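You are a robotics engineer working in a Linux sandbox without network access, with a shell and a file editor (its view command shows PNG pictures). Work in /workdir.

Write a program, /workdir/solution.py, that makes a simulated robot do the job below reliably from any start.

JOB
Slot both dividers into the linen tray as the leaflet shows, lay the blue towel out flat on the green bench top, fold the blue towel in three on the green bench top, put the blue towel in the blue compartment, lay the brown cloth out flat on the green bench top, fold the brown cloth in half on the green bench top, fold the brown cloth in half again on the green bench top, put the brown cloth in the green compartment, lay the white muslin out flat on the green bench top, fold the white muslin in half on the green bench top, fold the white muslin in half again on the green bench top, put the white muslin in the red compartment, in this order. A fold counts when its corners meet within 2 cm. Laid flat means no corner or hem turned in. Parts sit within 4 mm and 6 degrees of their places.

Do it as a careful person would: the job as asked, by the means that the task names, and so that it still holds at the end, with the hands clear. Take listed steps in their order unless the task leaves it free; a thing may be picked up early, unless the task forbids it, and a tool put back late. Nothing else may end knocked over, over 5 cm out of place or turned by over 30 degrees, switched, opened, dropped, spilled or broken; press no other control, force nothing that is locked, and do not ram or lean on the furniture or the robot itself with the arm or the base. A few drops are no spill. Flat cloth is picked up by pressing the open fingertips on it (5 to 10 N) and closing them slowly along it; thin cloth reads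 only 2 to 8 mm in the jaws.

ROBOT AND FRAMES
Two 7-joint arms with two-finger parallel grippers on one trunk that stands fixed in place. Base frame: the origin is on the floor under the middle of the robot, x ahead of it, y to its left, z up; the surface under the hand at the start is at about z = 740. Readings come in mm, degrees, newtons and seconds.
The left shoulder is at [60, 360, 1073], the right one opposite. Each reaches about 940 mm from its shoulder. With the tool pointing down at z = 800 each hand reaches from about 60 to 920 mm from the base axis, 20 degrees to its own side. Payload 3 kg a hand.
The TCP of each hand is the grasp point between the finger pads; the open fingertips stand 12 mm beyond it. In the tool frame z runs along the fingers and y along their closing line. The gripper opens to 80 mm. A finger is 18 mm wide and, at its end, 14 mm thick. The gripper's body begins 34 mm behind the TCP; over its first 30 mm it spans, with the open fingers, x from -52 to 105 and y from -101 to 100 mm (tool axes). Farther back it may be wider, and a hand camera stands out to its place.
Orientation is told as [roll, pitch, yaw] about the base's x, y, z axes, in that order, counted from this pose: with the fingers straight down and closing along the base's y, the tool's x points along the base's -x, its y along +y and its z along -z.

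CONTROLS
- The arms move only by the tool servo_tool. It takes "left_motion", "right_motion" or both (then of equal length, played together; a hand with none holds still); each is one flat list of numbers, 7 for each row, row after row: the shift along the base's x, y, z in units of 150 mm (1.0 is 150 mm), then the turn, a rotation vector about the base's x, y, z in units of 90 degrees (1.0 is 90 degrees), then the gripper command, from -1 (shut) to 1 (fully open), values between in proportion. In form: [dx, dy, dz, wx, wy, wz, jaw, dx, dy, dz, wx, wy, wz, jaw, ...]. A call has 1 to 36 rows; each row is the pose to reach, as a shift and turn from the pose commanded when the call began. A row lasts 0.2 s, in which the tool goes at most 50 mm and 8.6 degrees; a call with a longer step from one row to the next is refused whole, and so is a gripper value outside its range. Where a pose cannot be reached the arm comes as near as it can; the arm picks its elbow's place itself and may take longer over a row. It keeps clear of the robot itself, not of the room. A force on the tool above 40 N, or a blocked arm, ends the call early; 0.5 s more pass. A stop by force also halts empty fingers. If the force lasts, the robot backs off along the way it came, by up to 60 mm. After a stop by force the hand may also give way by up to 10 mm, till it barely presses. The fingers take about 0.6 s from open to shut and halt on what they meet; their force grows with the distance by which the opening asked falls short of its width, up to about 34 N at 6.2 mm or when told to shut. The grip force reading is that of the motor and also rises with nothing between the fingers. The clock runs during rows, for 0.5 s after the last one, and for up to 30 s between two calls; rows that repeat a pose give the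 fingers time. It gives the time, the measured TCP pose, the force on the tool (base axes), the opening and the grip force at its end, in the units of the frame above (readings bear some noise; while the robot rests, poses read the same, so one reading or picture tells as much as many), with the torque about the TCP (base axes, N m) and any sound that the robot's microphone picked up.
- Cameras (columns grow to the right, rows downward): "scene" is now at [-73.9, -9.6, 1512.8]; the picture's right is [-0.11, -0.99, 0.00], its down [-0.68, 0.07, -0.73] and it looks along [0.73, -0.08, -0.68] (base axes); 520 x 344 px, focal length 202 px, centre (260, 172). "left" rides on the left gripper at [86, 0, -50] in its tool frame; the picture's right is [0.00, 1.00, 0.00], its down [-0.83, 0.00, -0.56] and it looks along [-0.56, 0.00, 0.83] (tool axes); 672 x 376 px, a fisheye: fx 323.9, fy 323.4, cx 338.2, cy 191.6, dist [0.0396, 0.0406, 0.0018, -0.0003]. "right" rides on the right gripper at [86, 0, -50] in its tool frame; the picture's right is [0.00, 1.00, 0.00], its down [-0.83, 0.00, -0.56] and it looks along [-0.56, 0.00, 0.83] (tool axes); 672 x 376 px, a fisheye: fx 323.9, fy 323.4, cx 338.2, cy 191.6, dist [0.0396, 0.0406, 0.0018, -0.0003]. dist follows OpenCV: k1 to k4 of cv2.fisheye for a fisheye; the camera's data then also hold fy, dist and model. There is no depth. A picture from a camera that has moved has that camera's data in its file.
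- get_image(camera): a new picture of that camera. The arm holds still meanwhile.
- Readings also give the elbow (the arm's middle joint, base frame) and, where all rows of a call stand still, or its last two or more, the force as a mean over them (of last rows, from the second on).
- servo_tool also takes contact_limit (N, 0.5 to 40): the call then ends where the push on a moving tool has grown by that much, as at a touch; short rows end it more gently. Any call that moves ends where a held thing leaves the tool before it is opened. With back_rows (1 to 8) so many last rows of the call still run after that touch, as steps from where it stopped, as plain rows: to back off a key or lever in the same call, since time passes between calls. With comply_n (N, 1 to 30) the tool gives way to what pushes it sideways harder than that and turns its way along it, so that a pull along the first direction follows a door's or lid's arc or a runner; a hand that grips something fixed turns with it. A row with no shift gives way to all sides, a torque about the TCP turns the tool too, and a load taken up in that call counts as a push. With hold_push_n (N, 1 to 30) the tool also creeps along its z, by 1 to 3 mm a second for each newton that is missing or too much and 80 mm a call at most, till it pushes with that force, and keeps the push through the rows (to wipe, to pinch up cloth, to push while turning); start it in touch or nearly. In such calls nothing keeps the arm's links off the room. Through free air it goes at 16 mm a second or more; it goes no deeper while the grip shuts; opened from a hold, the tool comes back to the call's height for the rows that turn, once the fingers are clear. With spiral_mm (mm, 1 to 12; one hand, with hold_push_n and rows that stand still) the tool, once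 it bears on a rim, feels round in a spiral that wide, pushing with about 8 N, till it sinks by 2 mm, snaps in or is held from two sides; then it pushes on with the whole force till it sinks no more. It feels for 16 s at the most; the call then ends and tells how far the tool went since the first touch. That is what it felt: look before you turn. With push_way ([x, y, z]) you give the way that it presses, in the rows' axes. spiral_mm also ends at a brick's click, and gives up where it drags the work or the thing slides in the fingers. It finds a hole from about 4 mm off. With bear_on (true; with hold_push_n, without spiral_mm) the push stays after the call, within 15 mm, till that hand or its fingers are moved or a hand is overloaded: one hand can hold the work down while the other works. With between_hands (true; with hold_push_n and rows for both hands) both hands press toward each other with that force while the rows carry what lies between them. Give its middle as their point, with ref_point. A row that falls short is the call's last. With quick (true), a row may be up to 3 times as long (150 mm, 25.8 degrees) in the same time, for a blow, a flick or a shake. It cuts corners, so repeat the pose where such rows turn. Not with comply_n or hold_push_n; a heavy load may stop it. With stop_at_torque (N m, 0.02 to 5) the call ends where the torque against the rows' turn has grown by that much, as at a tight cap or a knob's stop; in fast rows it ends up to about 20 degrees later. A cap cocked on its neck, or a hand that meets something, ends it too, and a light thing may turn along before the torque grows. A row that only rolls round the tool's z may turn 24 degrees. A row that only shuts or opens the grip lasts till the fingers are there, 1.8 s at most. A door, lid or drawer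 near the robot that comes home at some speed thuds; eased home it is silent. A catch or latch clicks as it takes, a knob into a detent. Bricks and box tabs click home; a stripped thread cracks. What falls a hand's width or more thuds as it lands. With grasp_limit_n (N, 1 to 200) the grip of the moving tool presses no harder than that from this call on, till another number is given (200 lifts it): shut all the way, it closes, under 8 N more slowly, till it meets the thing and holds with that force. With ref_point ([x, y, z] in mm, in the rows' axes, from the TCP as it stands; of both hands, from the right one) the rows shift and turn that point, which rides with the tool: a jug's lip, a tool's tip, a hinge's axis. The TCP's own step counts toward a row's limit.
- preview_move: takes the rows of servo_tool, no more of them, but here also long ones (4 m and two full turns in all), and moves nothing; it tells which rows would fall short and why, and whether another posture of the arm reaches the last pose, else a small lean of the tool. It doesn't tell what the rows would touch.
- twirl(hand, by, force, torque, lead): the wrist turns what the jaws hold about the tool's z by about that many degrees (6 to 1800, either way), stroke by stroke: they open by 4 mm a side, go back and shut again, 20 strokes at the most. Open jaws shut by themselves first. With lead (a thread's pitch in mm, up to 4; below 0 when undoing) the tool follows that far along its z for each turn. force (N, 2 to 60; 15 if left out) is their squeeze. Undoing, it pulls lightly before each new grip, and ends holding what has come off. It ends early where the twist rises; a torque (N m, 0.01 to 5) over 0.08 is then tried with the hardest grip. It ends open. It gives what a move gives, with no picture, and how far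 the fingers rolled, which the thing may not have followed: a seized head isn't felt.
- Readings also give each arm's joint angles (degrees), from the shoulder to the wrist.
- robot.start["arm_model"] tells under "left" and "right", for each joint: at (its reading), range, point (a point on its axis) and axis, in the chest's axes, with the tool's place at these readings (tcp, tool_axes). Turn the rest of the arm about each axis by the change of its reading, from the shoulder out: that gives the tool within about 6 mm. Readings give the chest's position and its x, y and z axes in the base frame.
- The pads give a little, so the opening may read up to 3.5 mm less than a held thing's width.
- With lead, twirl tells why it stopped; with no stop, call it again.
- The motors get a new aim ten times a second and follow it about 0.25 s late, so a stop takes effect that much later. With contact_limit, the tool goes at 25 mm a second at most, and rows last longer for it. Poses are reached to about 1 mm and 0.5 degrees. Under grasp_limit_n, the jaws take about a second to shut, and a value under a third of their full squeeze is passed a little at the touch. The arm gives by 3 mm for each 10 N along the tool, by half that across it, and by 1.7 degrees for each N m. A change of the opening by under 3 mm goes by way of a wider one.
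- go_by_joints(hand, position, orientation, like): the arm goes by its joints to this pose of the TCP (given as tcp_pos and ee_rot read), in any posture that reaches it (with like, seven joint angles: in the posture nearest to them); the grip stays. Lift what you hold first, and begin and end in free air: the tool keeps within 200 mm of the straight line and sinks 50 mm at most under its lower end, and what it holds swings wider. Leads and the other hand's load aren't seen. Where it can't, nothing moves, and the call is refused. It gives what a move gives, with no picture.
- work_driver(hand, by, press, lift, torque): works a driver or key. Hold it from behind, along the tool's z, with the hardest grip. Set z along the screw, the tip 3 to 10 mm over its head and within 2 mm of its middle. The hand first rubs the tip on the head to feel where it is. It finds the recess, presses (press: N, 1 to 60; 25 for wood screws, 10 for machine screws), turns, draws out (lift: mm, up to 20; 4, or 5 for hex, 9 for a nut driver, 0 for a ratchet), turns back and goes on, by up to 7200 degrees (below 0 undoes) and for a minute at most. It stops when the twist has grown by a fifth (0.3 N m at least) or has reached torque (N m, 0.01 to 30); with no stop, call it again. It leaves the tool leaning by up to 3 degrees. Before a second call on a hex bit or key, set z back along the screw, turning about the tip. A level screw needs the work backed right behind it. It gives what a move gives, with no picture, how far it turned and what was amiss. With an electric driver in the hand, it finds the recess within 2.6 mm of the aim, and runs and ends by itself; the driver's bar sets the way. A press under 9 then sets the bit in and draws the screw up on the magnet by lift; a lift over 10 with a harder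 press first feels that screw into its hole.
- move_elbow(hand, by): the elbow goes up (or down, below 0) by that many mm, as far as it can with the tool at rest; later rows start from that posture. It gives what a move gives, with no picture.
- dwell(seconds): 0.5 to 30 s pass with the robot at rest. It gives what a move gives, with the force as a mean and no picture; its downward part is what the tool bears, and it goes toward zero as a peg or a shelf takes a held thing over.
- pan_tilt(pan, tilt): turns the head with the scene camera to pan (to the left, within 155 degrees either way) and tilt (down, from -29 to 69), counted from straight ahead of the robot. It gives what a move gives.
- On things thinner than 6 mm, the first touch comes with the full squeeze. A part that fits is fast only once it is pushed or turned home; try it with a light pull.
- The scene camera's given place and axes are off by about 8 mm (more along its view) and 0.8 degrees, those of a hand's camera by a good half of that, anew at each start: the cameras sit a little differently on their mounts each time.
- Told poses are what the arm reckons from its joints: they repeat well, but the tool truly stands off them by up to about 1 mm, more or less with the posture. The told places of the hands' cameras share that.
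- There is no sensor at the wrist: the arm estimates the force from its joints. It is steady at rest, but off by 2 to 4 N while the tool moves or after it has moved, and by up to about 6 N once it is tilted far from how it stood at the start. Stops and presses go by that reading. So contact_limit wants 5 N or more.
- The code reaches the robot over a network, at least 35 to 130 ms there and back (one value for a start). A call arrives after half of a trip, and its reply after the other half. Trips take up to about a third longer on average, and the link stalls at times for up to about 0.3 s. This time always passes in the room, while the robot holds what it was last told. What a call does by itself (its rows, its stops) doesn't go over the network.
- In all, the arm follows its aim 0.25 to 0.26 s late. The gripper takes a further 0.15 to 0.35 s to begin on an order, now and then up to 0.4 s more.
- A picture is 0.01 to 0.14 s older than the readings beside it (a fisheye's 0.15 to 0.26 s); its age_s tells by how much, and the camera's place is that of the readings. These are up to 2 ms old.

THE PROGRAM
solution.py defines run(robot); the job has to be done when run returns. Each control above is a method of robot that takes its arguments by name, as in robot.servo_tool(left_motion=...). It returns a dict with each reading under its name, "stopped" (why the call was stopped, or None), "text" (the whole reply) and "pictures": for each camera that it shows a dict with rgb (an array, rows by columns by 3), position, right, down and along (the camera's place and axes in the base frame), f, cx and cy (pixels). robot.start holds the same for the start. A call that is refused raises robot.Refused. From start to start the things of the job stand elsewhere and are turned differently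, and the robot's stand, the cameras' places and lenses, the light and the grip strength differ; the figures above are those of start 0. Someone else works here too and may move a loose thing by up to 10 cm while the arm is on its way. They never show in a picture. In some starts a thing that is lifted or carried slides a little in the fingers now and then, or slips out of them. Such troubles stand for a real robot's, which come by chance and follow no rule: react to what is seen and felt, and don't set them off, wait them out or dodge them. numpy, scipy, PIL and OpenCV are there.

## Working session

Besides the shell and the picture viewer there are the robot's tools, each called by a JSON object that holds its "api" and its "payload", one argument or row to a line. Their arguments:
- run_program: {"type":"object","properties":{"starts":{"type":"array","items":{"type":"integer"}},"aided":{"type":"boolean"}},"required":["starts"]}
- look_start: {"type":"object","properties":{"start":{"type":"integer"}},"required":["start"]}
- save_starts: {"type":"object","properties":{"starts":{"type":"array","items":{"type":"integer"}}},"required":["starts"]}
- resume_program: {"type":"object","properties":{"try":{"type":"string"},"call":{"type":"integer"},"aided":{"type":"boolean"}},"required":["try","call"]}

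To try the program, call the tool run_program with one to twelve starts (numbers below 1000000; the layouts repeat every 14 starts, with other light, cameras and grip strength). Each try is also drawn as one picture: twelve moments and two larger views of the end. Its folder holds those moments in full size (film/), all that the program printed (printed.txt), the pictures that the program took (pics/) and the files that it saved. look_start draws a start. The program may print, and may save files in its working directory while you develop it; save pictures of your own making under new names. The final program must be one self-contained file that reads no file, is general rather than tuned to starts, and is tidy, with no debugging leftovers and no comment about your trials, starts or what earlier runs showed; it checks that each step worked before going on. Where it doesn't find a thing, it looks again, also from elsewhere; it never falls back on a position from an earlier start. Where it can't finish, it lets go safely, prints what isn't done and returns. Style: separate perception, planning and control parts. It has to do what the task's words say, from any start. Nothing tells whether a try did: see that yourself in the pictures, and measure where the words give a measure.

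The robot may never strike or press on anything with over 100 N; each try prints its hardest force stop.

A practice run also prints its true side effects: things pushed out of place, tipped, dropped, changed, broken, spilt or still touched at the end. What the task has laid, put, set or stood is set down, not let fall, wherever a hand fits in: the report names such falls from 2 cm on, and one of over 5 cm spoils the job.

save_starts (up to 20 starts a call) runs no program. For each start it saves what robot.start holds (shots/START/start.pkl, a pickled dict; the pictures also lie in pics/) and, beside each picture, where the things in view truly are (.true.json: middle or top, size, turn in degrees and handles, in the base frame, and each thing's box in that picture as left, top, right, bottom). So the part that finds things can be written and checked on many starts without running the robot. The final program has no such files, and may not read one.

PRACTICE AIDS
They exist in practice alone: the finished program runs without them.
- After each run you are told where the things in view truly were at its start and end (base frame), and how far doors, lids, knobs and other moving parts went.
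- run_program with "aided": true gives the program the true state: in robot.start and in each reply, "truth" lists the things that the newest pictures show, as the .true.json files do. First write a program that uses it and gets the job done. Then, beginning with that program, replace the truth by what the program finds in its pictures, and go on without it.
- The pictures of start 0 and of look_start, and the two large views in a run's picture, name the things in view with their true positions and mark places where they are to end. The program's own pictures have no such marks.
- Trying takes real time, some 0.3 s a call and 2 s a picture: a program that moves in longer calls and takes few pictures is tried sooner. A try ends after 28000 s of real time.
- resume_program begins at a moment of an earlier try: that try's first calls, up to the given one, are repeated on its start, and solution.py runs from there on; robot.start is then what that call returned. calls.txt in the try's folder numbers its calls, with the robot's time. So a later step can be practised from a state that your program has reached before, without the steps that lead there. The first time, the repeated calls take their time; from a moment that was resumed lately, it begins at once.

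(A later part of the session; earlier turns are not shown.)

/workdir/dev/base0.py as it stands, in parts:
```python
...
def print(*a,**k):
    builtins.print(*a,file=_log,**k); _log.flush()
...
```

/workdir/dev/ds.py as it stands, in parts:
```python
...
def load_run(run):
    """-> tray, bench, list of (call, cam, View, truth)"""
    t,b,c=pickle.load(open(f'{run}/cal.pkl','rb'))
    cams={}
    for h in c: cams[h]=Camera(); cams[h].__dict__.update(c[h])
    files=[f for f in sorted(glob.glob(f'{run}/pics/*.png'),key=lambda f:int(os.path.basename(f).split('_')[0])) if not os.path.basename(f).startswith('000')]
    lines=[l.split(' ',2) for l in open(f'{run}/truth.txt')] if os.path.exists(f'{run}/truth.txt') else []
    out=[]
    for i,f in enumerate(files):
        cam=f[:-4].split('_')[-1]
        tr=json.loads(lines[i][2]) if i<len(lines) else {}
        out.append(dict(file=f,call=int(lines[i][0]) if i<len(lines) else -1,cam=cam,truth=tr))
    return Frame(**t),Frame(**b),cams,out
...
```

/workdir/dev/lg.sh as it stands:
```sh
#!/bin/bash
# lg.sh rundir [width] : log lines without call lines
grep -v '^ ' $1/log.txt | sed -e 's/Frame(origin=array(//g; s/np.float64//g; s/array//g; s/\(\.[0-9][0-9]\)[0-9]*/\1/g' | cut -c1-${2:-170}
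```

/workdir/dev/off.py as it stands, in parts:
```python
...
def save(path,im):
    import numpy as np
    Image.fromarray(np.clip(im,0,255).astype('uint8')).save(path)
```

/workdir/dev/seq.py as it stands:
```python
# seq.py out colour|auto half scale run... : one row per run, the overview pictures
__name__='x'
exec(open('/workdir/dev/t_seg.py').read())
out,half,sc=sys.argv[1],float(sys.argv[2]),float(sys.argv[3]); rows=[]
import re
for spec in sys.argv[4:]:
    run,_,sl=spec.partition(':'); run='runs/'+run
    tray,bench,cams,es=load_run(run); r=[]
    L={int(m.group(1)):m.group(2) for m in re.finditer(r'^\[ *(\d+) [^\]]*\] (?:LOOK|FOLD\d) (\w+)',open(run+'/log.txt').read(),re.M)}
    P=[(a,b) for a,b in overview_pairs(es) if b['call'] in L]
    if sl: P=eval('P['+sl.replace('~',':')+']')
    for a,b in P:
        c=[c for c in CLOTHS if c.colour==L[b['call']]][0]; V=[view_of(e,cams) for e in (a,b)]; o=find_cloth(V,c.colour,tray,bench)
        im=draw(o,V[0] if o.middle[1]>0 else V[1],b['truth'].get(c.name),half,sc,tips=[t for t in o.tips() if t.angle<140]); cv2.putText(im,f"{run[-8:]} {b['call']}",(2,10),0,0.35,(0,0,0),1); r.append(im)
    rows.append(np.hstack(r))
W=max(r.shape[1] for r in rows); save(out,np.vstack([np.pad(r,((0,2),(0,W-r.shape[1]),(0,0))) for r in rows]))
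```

{"api": "resume_program", "payload": {
  "try": "runs/012_start8",
  "call": 62,
  "aided": true
}}

```text
start 8: the program ran to its end; ended at 229 s after 87 calls; force stops 0; side effects: none; picture: runs/013_start8/film.png
truly, at the start (base frame, mm): long divider middle [761.0, -332.0, 761.0], turned -88.0 degrees; short divider middle [917.0, -175.0, 761.0], turned 28.0 degrees; blue towel middle [694.0, -177.0, 758.0], its own corners [[747.0, -75.0, 741.0], [673.0, -130.0, 741.0], [632.0, -197.0, 789.0], [798.0, -273.0, 741.0]], 28% lying open; green bench top top [913.0, -195.0, 740.0], turned -90.0 degrees; blue compartment top [756.0, -666.0, 746.0], turned -90.0 degrees; brown cloth middle [776.0, 62.0, 757.0], its own corners [[840.0, 96.0, 741.0], [747.0, 164.0, 768.0], [677.0, 61.0, 745.0], [831.0, -22.0, 741.0]], 34% lying open; green compartment top [847.0, -483.0, 746.0], turned -90.0 degrees; white muslin middle [748.0, 314.0, 758.0], its own corners [[812.0, 323.0, 741.0], [754.0, 369.0, 742.0], [640.0, 316.0, 742.0], [814.0, 223.0, 741.0]], 30% lying open; red compartment top [664.0, -483.0, 746.0], turned -90.0 degrees
truly, at the end (base frame, mm): long divider middle [761.0, -332.0, 761.0], turned -88.0 degrees; short divider middle [917.0, -175.0, 761.0], turned 28.0 degrees; blue towel middle [782.0, -665.0, 776.0], its own corners [[843.0, -696.0, 747.0], [772.0, -708.0, 747.0], [691.0, -697.0, 768.0], [844.0, -693.0, 749.0]], 16% lying open; green bench top top [913.0, -195.0, 740.0], turned -90.0 degrees; blue compartment top [756.0, -666.0, 746.0], turned -90.0 degrees; brown cloth middle [681.0, -25.0, 743.0], its own corners [[812.0, 103.0, 744.0], [808.0, -168.0, 743.0], [605.0, -150.0, 741.0], [578.0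, 113.0, 741.0]], 83% lying open; green compartment top [847.0, -483.0, 746.0], turned -90.0 degrees; white muslin middle [748.0, 314.0, 758.0], its own corners [[812.0, 323.0, 741.0], [754.0, 369.0, 742.0], [640.0, 316.0, 742.0], [814.0, 223.0, 741.0]], 30% lying open; red compartment top [664.0, -483.0, 746.0], turned -90.0 degrees
truly, parts that move: gift box left front ear turns from 90 (shut) to 0 (open) degrees: -0 at the start, -0 to -0 on the way, -0 at the end; gift box left side turns from 90 (shut) to 0 (open) degrees: 0 at the start, 0 to 0 on the way, 0 at the end; gift box left back ear turns from 90 (shut) to 0 (open) degrees: 0 at the start, 0 to 0 on the way, 0 at the end; gift box left lid wing turns from 90 (shut) to 0 (open) degrees: 0 at the start, 0 to 0 on the way, 0 at the end
```

{"api": "resume_program", "payload": {
  "try": "runs/012_start7",
  "call": 68,
  "aided": true
}}

```text
start 7: the program ran to its end; ended at 224 s after 86 calls; force stops 0; side effects: none; picture: runs/014_start7/film.png
truly, at the start (base frame, mm): long divider middle [721.0, -338.0, 761.0], turned -92.0 degrees; short divider middle [899.0, -173.0, 761.0], turned 18.0 degrees; blue towel middle [694.0, -177.0, 758.0], its own corners [[747.0, -75.0, 741.0], [673.0, -130.0, 741.0], [632.0, -197.0, 789.0], [798.0, -273.0, 741.0]], 28% lying open; green bench top top [913.0, -195.0, 740.0], turned -90.0 degrees; blue compartment top [756.0, -666.0, 746.0], turned -90.0 degrees; brown cloth middle [807.0, 51.0, 755.0], its own corners [[875.0, 88.0, 741.0], [774.0, 151.0, 767.0], [690.0, 49.0, 741.0], [888.0, -59.0, 742.0]], 38% lying open; green compartment top [847.0, -483.0, 746.0], turned -90.0 degrees; white muslin middle [721.0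, 315.0, 758.0], its own corners [[797.0, 335.0, 741.0], [732.0, 373.0, 747.0], [614.0, 317.0, 741.0], [781.0, 210.0, 741.0]], 31% lying open; red compartment top [664.0, -483.0, 746.0], turned -90.0 degrees
truly, at the end (base frame, mm): long divider middle [721.0, -338.0, 761.0], turned -92.0 degrees; short divider middle [899.0, -173.0, 761.0], turned 18.0 degrees; blue towel middle [773.0, -656.0, 770.0], its own corners [[875.0, -673.0, 747.0], [755.0, -698.0, 749.0], [699.0, -690.0, 775.0], [824.0, -726.0, 747.0]], 17% lying open; green bench top top [913.0, -195.0, 740.0], turned -90.0 degrees; blue compartment top [756.0, -666.0, 746.0], turned -90.0 degrees; brown cloth middle [711.0, 62.0, 744.0], its own corners [[647.0, 198.0, 744.0], [568.0, -26.0, 741.0], [789.0, -103.0, 742.0], [823.0, 137.0, 741.0]], 71% lying open; green compartment top [847.0, -483.0, 746.0], turned -90.0 degrees; white muslin middle [721.0, 315.0, 758.0], its own corners [[797.0, 335.0, 741.0], [732.0, 373.0, 747.0], [614.0, 317.0, 741.0], [781.0, 210.0, 741.0]], 31% lying open; red compartment top [664.0, -483.0, 746.0], turned -90.0 degrees
truly, parts that move: gift box left front ear turns from 90 (shut) to 0 (open) degrees: -0 at the start, -0 to -0 on the way, -0 at the end; gift box left side turns from 90 (shut) to 0 (open) degrees: 0 at the start, 0 to 0 on the way, 0 at the end; gift box left back ear turns from 90 (shut) to 0 (open) degrees: 0 at the start, 0 to 0 on the way, 0 at the end; gift box left lid wing turns from 90 (shut) to 0 (open) degrees: 0 at the start, 0 to 0 on the way, 0 at the end
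```

```bash
cd /workdir; ls -la --time-style=full-iso runs/01[34]_start*/log.txt | cut -c30-120; for r in 013_start8 014_start7; do dev/lg.sh runs/$r 200 | sed -e "s/'//g; s/  */ /g"; done; sed -i "s/if not os.path.basename(f).startswith('000')\]/if not os.path.basename(f).startswith('000')]/" dev/ds.py; ls runs/013_start8/pics/*.png | head -5; python3 dev/seq.py v/m.png 200 0.75 013_start8:~5 013_start8:5~ 014_start7:~5 014_start7:5~
```

```text
9 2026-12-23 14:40:28.198006573 +0000 runs/013_start8/log.txt
4 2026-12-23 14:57:16.686043432 +0000 runs/014_start7/log.txt
[ 0 0s w 537] RESUMED 012_start8 101.4
[ 3 103s w 543] LOOK brown area 0.86 box [699.7 -21.9] -2 [275.3 264.4] ([[846, 103, 741], [830, -133, 746], [557, -151, 742], [599, 117, 741]], 0.81, 759.0)
[ 11 112s w 576] LOOK brown area 0.94 box [730.2 -26.4] -4 [293. 263.8] ([[854, 99, 744], [862, -167, 747], [597, -145, 743], [591, 116, 741]], 0.88, 749.0)
[ 19 123s w 608] LOOK brown area 0.89 box [736. -16.] 85 [297.2 260.6] ([[879, 120, 743], [839, -147, 747], [591, -153, 741], [613, 106, 741]], 0.83, 758.0)
[ 27 133s w 641] LOOK brown area 0.96 box [736. -27.] -90 [287.3 269.3] ([[863, 97, 744], [866, -170, 746], [601, -144, 741], [599, 117, 741]], 0.89, 747.0)
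[ 27 133s w 641] TEST along 1
[ 31 140s w 657] pinch {left: (2.2, ([617.8, 97.6, 753.2]), 43, 0)}
[ 39 148s w 686] LOOK brown area 0.96 box [729. -22.] -90 [285.4 267.3] ([[861, 101, 744], [857, -163, 746], [596, -140, 741], [603, 113, 741]], 0.89, 753.0)
[ 39 148s w 686] TEST along 0
[ 45 180s w 786] pinch {right: (0.0, ([ 616.9, -122.2, 754. ]), -48, 0)}
[ 53 187s w 802] LOOK brown area 0.98 box [728. -24.] -90 [281.3 269.3] ([[861, 102, 743], [856, -163, 746], [598, -139, 741], [600, 111, 741]], 0.91, 752.0)
[ 61 197s w 823] LOOK brown area 0.91 box [733.5 -29.9] -87 [298. 257.9] ([[855, 93, 743], [865, -173, 743], [611, -137, 741], [597, 113, 743]], 0.85, 748.0)
[ 61 197s w 823] TEST T1 30
[ 65 205s w 841] pinch {left: (2.1, ([629.5, 95.8, 753.4]), -87, 0), right: (2.1, ([ 640.2, -117.1, 753.9]), 93, 0)}
[ 74 213s w 867] LOOK brown area 0.86 box [714.4 -25.4] 87 [271.1 250.9] ([[837, 99, 743], [829, -167, 743], [604, -148, 742], [593, 110, 741]], 0.8, 767.0)
[ 74 213s w 867] TEST T1 18
[ 78 221s w 883] pinch {left: (2.2, ([613.2, 91.3, 753.6]), -88, 0), right: (2.2, ([ 622.5, -128.8, 754.4]), 92, 0)}
[ 87 229s w 910] LOOK brown area 0.90 box [691. -27.] -90 [283.1 243.3] ([[812, 103, 744], [808, -168, 743], [605, -150, 741], [578, 113, 741]], 0.83, 768.0)
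[ 87 229s w 910] END
[ 0 0s w 486] RESUMED 012_start7 112.1
[ 3 113s w 491] LOOK brown area 0.75 box [723.1 -3.1] -12 [265.3 240.7] ([[622, 147, 741], [572, -94, 744], [834, -134, 746], [833, 90, 742]], 0.71, 777.0)
[ 11 124s w 524] LOOK brown area 0.72 box [718.4 8.6] -8 [249.3 234.4] ([[624, 133, 741], [577, -90, 745], [825, -124, 743], [842, 105, 741]], 0.68, 760.0)
[ 19 134s w 558] LOOK brown area 0.75 box [733. 14.7] -15 [295.8 247.5] ([[618, 175, 741], [592, -78, 744], [843, -144, 742], [812, 91, 741]], 0.71, 760.0)
[ 27 144s w 592] LOOK brown area 0.77 box [744.1 29. ] -12 [250.8 249.6] ([[640, 173, 741], [600, -71, 746], [837, -121, 741], [846, 120, 741]], 0.72, 760.0)
[ 27 144s w 592] TEST along 1
[ 31 152s w 614] pinch {right: (2.0, ([622.1, -56.5, 754.2]), -56, 0)}
[ 39 160s w 640] LOOK brown area 0.81 box [740.8 23.6] -12 [258. 248.] ([[633, 168, 741], [599, -72, 741], [840, -121, 742], [846, 120, 741]], 0.76, 761.0)
[ 39 160s w 640] TEST along 0
[ 43 167s w 659] pinch {left: (1.7, ([648.5, 145.4, 753.2]), 35, 0)}
[ 51 175s w 690] LOOK brown area 0.83 box [739.4 29.5] -12 [265.1 243.9] ([[650, 173, 741], [593, -62, 741], [839, -121, 741], [844, 120, 741]], 0.78, 762.0)
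[ 59 185s w 724] LOOK brown area 0.77 box [747.5 39.3] -14 [251.1 237.5] ([[664, 177, 741], [597, -48, 743], [835, -109, 741], [860, 132, 741]], 0.72, 760.0)
[ 59 185s w 724] TEST T1 30
[ 63 193s w 749] pinch {left: (2.0, ([688.3, 150.5, 753.9]), -107, 0), right: (2.0, ([631.4, -39.5, 754.2]), 73, 0)}
[ 72 201s w 800] LOOK brown area 0.75 box [735.9 50.4] 74 [252.3 240.7] ([[674, 186, 748], [587, -39, 741], [814, -107, 741], [836, 136, 741]], 0.71, 767.0)
[ 72 201s w 800] TEST T1 18
[ 77 215s w 850] pinch {left: (2.7, ([685. , 161.1, 753.7]), -111, 0), right: (2.0, ([611.3, -28.2, 754.2]), 69, 0)}
[ 86 224s w 901] LOOK brown area 0.75 box [719.2 56.5] 72 [250.2 237.7] ([[647, 198, 744], [568, -26, 741], [789, -103, 742], [823, 137, 741]], 0.71, 767.0)
[ 86 224s w 901] END
runs/013_start8/pics/081_left.png
runs/013_start8/pics/082_right.png
runs/013_start8/pics/090_left.png
runs/013_start8/pics/091_right.png
runs/013_start8/pics/100_left.png
```

View /workdir/v/m.png

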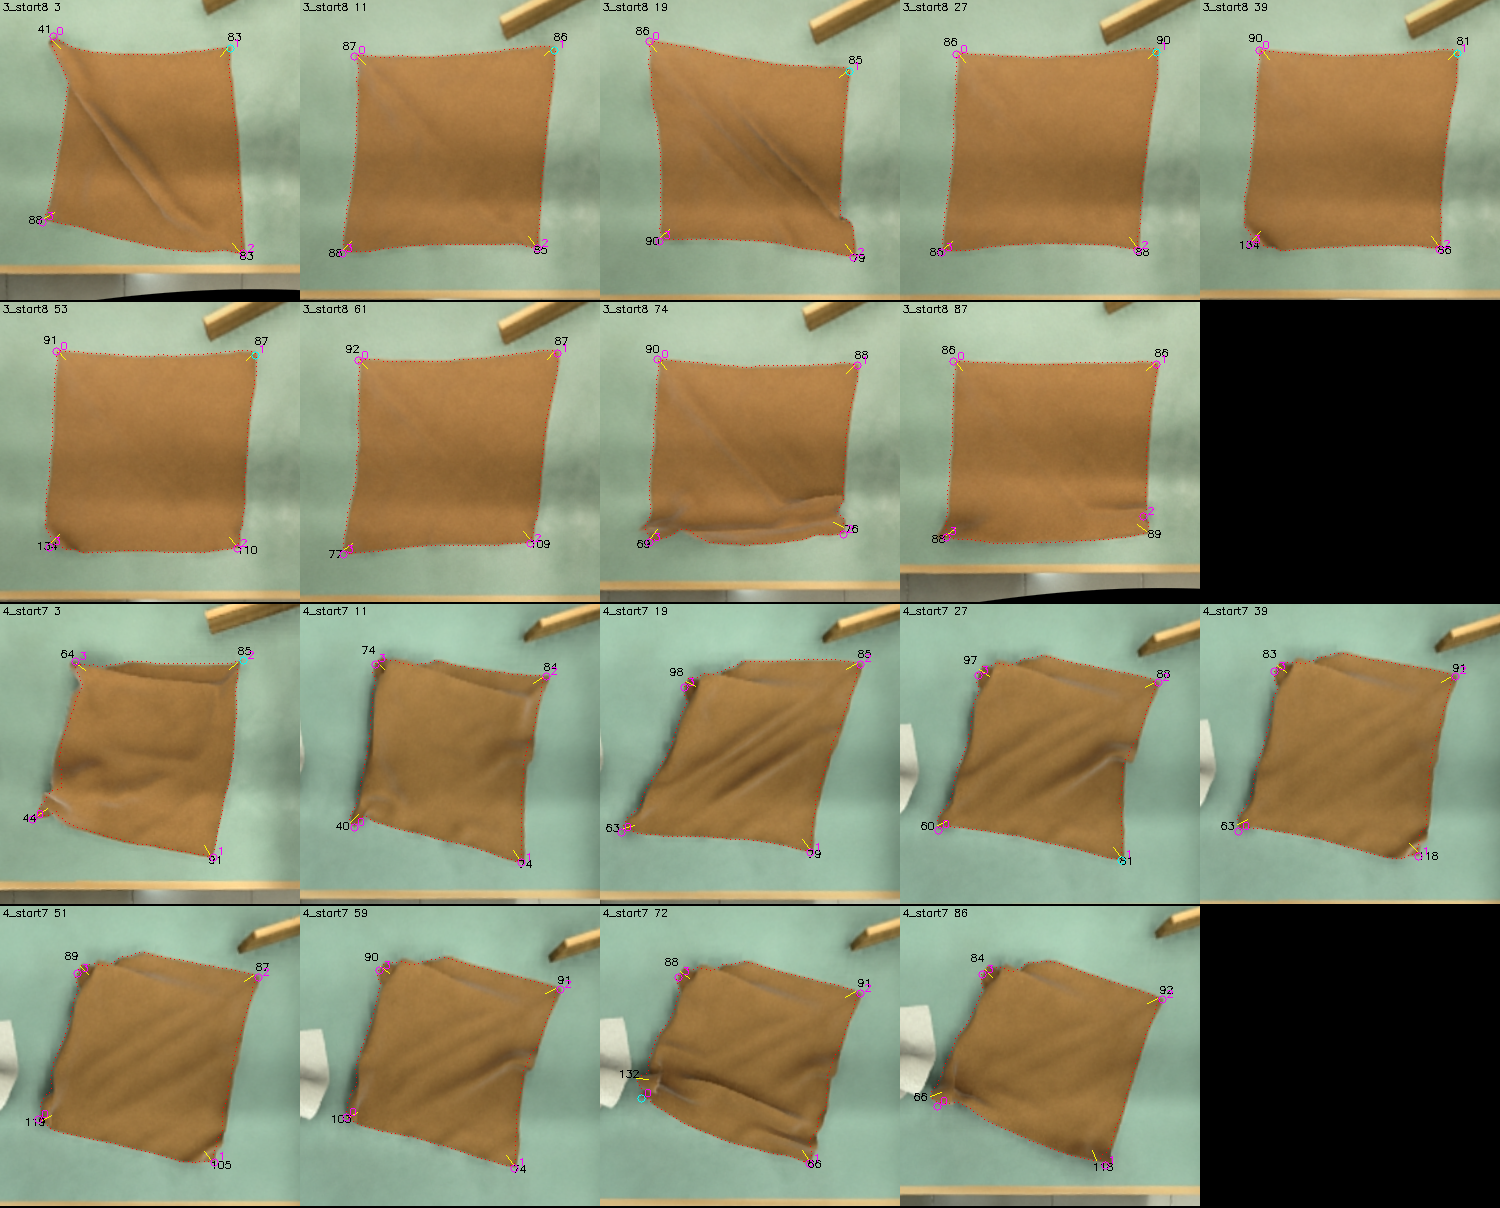

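```bash
cd /workdir; sed -n '/TEST along 0/,/LOOK/p' runs/013_start8/log.txt | cut -c1-230; python3 - <<'E'
__name__='x'
exec(open('/workdir/dev/t_seg.py').read())
S=[]
for run in ('013_start8','014_start7'):
    for e in load_run('runs/'+run)[3]:
        d=pic(e['file'])
        if d['position'][2]<1000: S.append(cv2.resize(d['rgb'][110:376,190:490],None,fx=1.3,fy=1.3,interpolation=cv2.INTER_CUBIC))
print(len(S)); save('v/m.png',np.vstack([np.hstack(S[i:i+4]) for i in (0,4,8)]))
E
```

```text
[ 39   148s w  686] TEST along 0
   .  40  150.5 8 {'quick': True} l[ 568.6  540.  1128.3][ 0. 16.  0.] F[-1.  0. -1.] w79.5 g0 r[ 615.1 -123.   817.1][ -0.  -0. -48.] F[-1.  1. -0.] w35.8 g0 
   .  41  151.7 3  r[ 615.8 -122.9  755.5][ -0.  -0. -48.] F[-1.  1. -1.] w35.8 g0 
   .  42  152.9 3 {'hold_push_n': 7, 'push_way': [0, 0, -1]} r[ 616.4 -122.6  753.8][  0.  -0. -48.] F[-2. -1.  9.] w35.8 g1 
   .  43  158.5 1  r[ 616.9 -122.2  754. ][  0.  -0. -48.] F[-2.  0.  9.] w0.0 g5 
   .  44  169.2 2  r[ 616.9 -122.2  754. ][  0.  -0. -48.] F[-2.  0.  9.] w0.0 g6 
   .  45  179.7 2  r[ 616.9 -122.2  754. ][  0.  -0. -48.] F[-2.  0.  9.] w0.0 g6 
[ 45   180s w  786] pinch {'right': (0.0, array([ 616.9, -122.2,  754. ]), -48, 0)}
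   .  46  181.1 4  r[ 633.1 -106.9  809.4][  0.  -0. -48.] F[-1.  1. -2.] w0.0 g6 
   .  48  182.4 3  r[ 615.3 -122.5  759.8][  0.  -0. -48.] F[-1.  1. -1.] w0.0 g6 
   .  49  183.8 1  r[ 615.3 -122.4  760. ][  0.  -0. -48.] F[-1.  1. -1.] w44.2 g0 
   .  50  184.8 2  r[ 615.4 -122.8  829.8][  0.  -0. -48.] F[-1.  1. -2.] w44.2 g0 
   .  51  187.2 8 {'quick': True} l[ 705.2  157.6 1148.5][ 0. 16. -0.] F[-2. -0. -0.] w79.5 g0 r[ 705.3 -157.3 1148.7][ 0. 16.  0.] F[-0. -0. -1.] w80.0 g0 
[ 53   187s w  802] LOOK brown area 0.98 box [728. -24.] -90 [281.3 269.3] ([[861, 102, 743], [856, -163, 746], [598, -139, 741], [600, 111, 741]], 0.91, 752.0)
12
```

View /workdir/v/m.png

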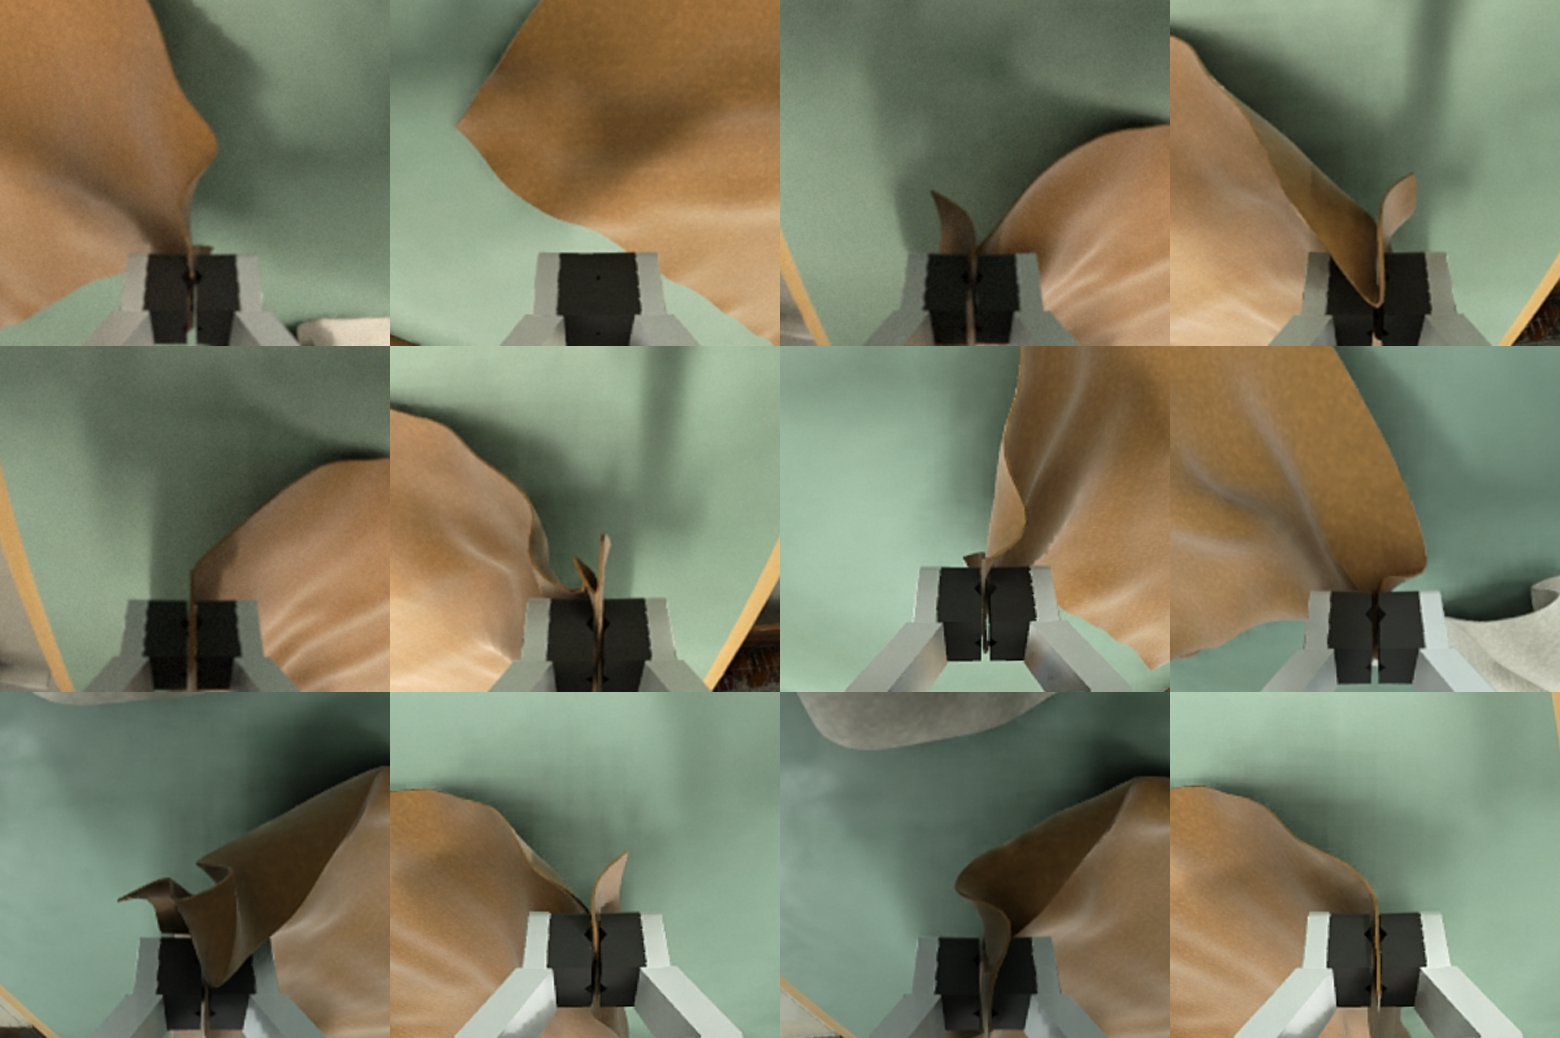

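```bash
cd /workdir; for i in 0 2 3 6 9; do echo $i $(ls runs/012_start$i/pics/*.png | wc -l) $(wc -l < runs/012_start$i/truth.txt); done; ls runs/012_start6/pics/*.png | sed 's/.*\///' | tr '\n' ' '; cut -d' ' -f1,2 runs/012_start6/truth.txt | tr '\n' ','; for i in 0 2 3 4; do echo; echo == $i; sed -n '1,/LOOK/p' runs/012_start$i/log.txt | grep -v '^ ' | sed -e 's/Frame(origin=array(//g; s/np.float64//g; s/array//g; s/\(\.[0-9]\)[0-9]*/\1/g' -e "s/'//g; s/  */ /g" | grep -v "tray\|rough\|survey\|LOOK" | cut -c1-140; done
```

```text
0 49 46
2 61 58
3 41 38
6 38 35
9 31 28
000_left.png 000_right.png 000_scene.png 002_left.png 003_right.png 005_left.png 006_right.png 010_left.png 011_right.png 013_left.png 014_right.png 018_right.png 020_right.png 023_right.png 039_right.png 043_right.png 045_right.png 047_right.png 060_right.png 063_left.png 064_right.png 077_left.png 078_right.png 088_left.png 089_right.png 102_left.png 103_right.png 112_left.png 113_right.png 126_left.png 127_right.png 137_left.png 138_right.png 148_left.png 149_right.png 158_scene.png 163_left.png 164_right.png 2 left,3 right,5 left,6 right,9 left,10 right,12 left,13 right,16 right,18 right,20 right,32 right,35 right,37 right,39 right,49 right,51 left,52 right,62 left,63 right,71 left,72 right,82 left,83 right,91 left,92 right,102 left,103 right,112 left,113 right,122 left,123 right,131 scene,136 left,137 right,
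== 0
[ 13 11s w 31] LAYOUT 0
[ 20 20s w 49] fine [ 783.7, -337.1]), yaw=(-2.1)) {centre: [783.0, -336.0, 761.0], yaw: -92.0, tilt: 0}
[ 26 33s w 74] sunk [-0.1 0.2 14.6]
[ 27 38s w 83] spiral [-2.1 -0.7 0. ]
[ 32 44s w 95] SEATED {centre: [754.0, -574.0, 767.0], yaw: -90.0, tilt: 0}
[ 39 53s w 112] fine [ 917.9, -207.2]), yaw=(-86.5)) {centre: [917.0, -207.0, 761.0], yaw: 4.0, tilt: 0}
[ 45 66s w 133] sunk [ 0.3 -0.9 14.4]
[ 46 83s w 174] spiral [-0.2 -0.8 14.3]
[ 47 100s w 213] spiral [ 5.7 -2.3 14.2]
[ 49 104s w 223] SETBACK the short divider did not find its slots
[ 57 112s w 241] fine None {centre: [927.0, -204.0, 745.0], yaw: -167.0, tilt: 90}
[ 57 112s w 241] SETBACK the short divider is no longer where it was
[ 64 119s w 254] fine None {centre: [927.0, -204.0, 745.0], yaw: -167.0, tilt: 90}
[ 64 119s w 254] SETBACK the short divider is no longer where it was
[ 71 126s w 268] fine None {centre: [927.0, -204.0, 745.0], yaw: -167.0, tilt: 90}
[ 71 126s w 268] SETBACK the short divider is no longer where it was
[ 78 133s w 283] fine [ 941.9, -213.1]), yaw=(-76.7)) {centre: [927.0, -204.0, 745.0], yaw: -167.0, tilt: 90}
[ 78 133s w 283] GIVEUP the short divider is out of reach

== 2
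[ 13 12s w 35] LAYOUT 2
[ 20 21s w 55] fine None {centre: [787.0, -335.0, 761.0], yaw: -88.0, tilt: 0}
[ 20 21s w 55] SETBACK the long divider is no longer where it was
[ 27 28s w 70] fine None {centre: [787.0, -335.0, 761.0], yaw: -88.0, tilt: 0}
[ 27 28s w 70] SETBACK the long divider is no longer where it was
[ 34 35s w 86] fine None {centre: [787.0, -335.0, 761.0], yaw: -88.0, tilt: 0}
[ 34 35s w 86] SETBACK the long divider is no longer where it was
[ 41 42s w 101] fine [ 786.8, -338.1]), yaw=(1.2)) {centre: [787.0, -335.0, 761.0], yaw: -88.0, tilt: 0}
[ 45 51s w 116] SETBACK stopped in row 8 (right hand): the held thing left the tool; the commanded pose is now the measured one
[ 53 60s w 134] fine None {centre: [783.0, -338.0, 761.0], yaw: -88.0, tilt: 0}
[ 53 60s w 134] SETBACK the long divider is no longer where it was
[ 54 61s w 136] GIVEUP the long divider is no longer where it was
[ 60 68s w 152] fine [ 912.9, -193.5]), yaw=(66.6)) {centre: [913.0, -191.0, 761.0], yaw: -23.0, tilt: 0}
[ 66 82s w 176] sunk [0.3 0.3 1.6]
[ 70 87s w 184] SETBACK the short divider does not sit in its slots
[ 78 97s w 202] fine None {centre: [757.0, -483.0, 767.0], yaw: 0.0, tilt: 0}
[ 78 97s w 202] SETBACK the short divider is no longer where it was
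[ 85 104s w 216] fine None {centre: [757.0, -483.0, 767.0], yaw: 0.0, tilt: 0}
[ 85 104s w 216] SETBACK the short divider is no longer where it was
[ 92 111s w 230] fine None {centre: [757.0, -483.0, 767.0], yaw: 0.0, tilt: 0}
[ 92 111s w 230] SETBACK the short divider is no longer where it was
[ 99 118s w 243] fine None {centre: [757.0, -483.0, 767.0], yaw: 0.0, tilt: 0}
[ 99 118s w 243] SETBACK the short divider is no longer where it was
[100 119s w 245] GIVEUP the short divider is no longer where it was

== 3
[ 13 12s w 35] LAYOUT 3
[ 20 22s w 55] fine [ 762.9, -333.4]), yaw=(2.9)) {centre: [763.0, -334.0, 761.0], yaw: -87.0, tilt: 0}
[ 24 32s w 69] SETBACK stopped in row 8 (right hand): the held thing left the tool; the commanded pose is now the measured one
[ 32 41s w 87] fine [ 749. , -342.2]), yaw=(4.4)) {centre: [749.0, -342.0, 761.0], yaw: -86.0, tilt: 0}
[ 38 54s w 112] sunk [ 0.2 -0.1 0.7]
[ 43 61s w 124] SEATED {centre: [757.0, -574.0, 767.0], yaw: -90.0, tilt: 0}
[ 50 70s w 142] fine [ 890.7, -215. ]), yaw=(-63.3)) {centre: [890.0, -216.0, 761.0], yaw: 27.0, tilt: 0}
[ 56 84s w 166] sunk [ 0.6 0. -0.1]
[ 60 89s w 174] SEATED {centre: [757.0, -483.0, 767.0], yaw: 0.0, tilt: 0}

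== 4
[ 13 12s w 35] LAYOUT 4
[ 20 21s w 56] fine [ 780.6, -344.8]), yaw=(-5.6)) {centre: [781.0, -344.0, 761.0], yaw: -96.0, tilt: 0}
[ 26 35s w 78] sunk [ 0.4 0.8 31.9]
[ 27 41s w 93] spiral [-2.4 -2.4 16.9]
[ 28 58s w 134] spiral [-1.8 3.7 15.1]
[ 30 62s w 143] SETBACK the long divider did not find its slots
[ 38 71s w 162] fine [ 780.8, -345.3]), yaw=(-5.7)) {centre: [781.0, -345.0, 761.0], yaw: -96.0, tilt: 0}
[ 44 84s w 184] sunk [ 0.4 0.3 -0.2]
[ 49 90s w 195] SEATED {centre: [753.0, -569.0, 767.0], yaw: -90.0, tilt: 0}
[ 56 99s w 210] fine [ 908.2, -159.4]), yaw=(-73.9)) {centre: [909.0, -158.0, 761.0], yaw: 16.0, tilt: 0}
[ 62 113s w 232] sunk [0.8 0.1 1.5]
[ 66 118s w 240] SEATED {centre: [752.0, -479.0, 767.0], yaw: 0.0, tilt: 0}
```

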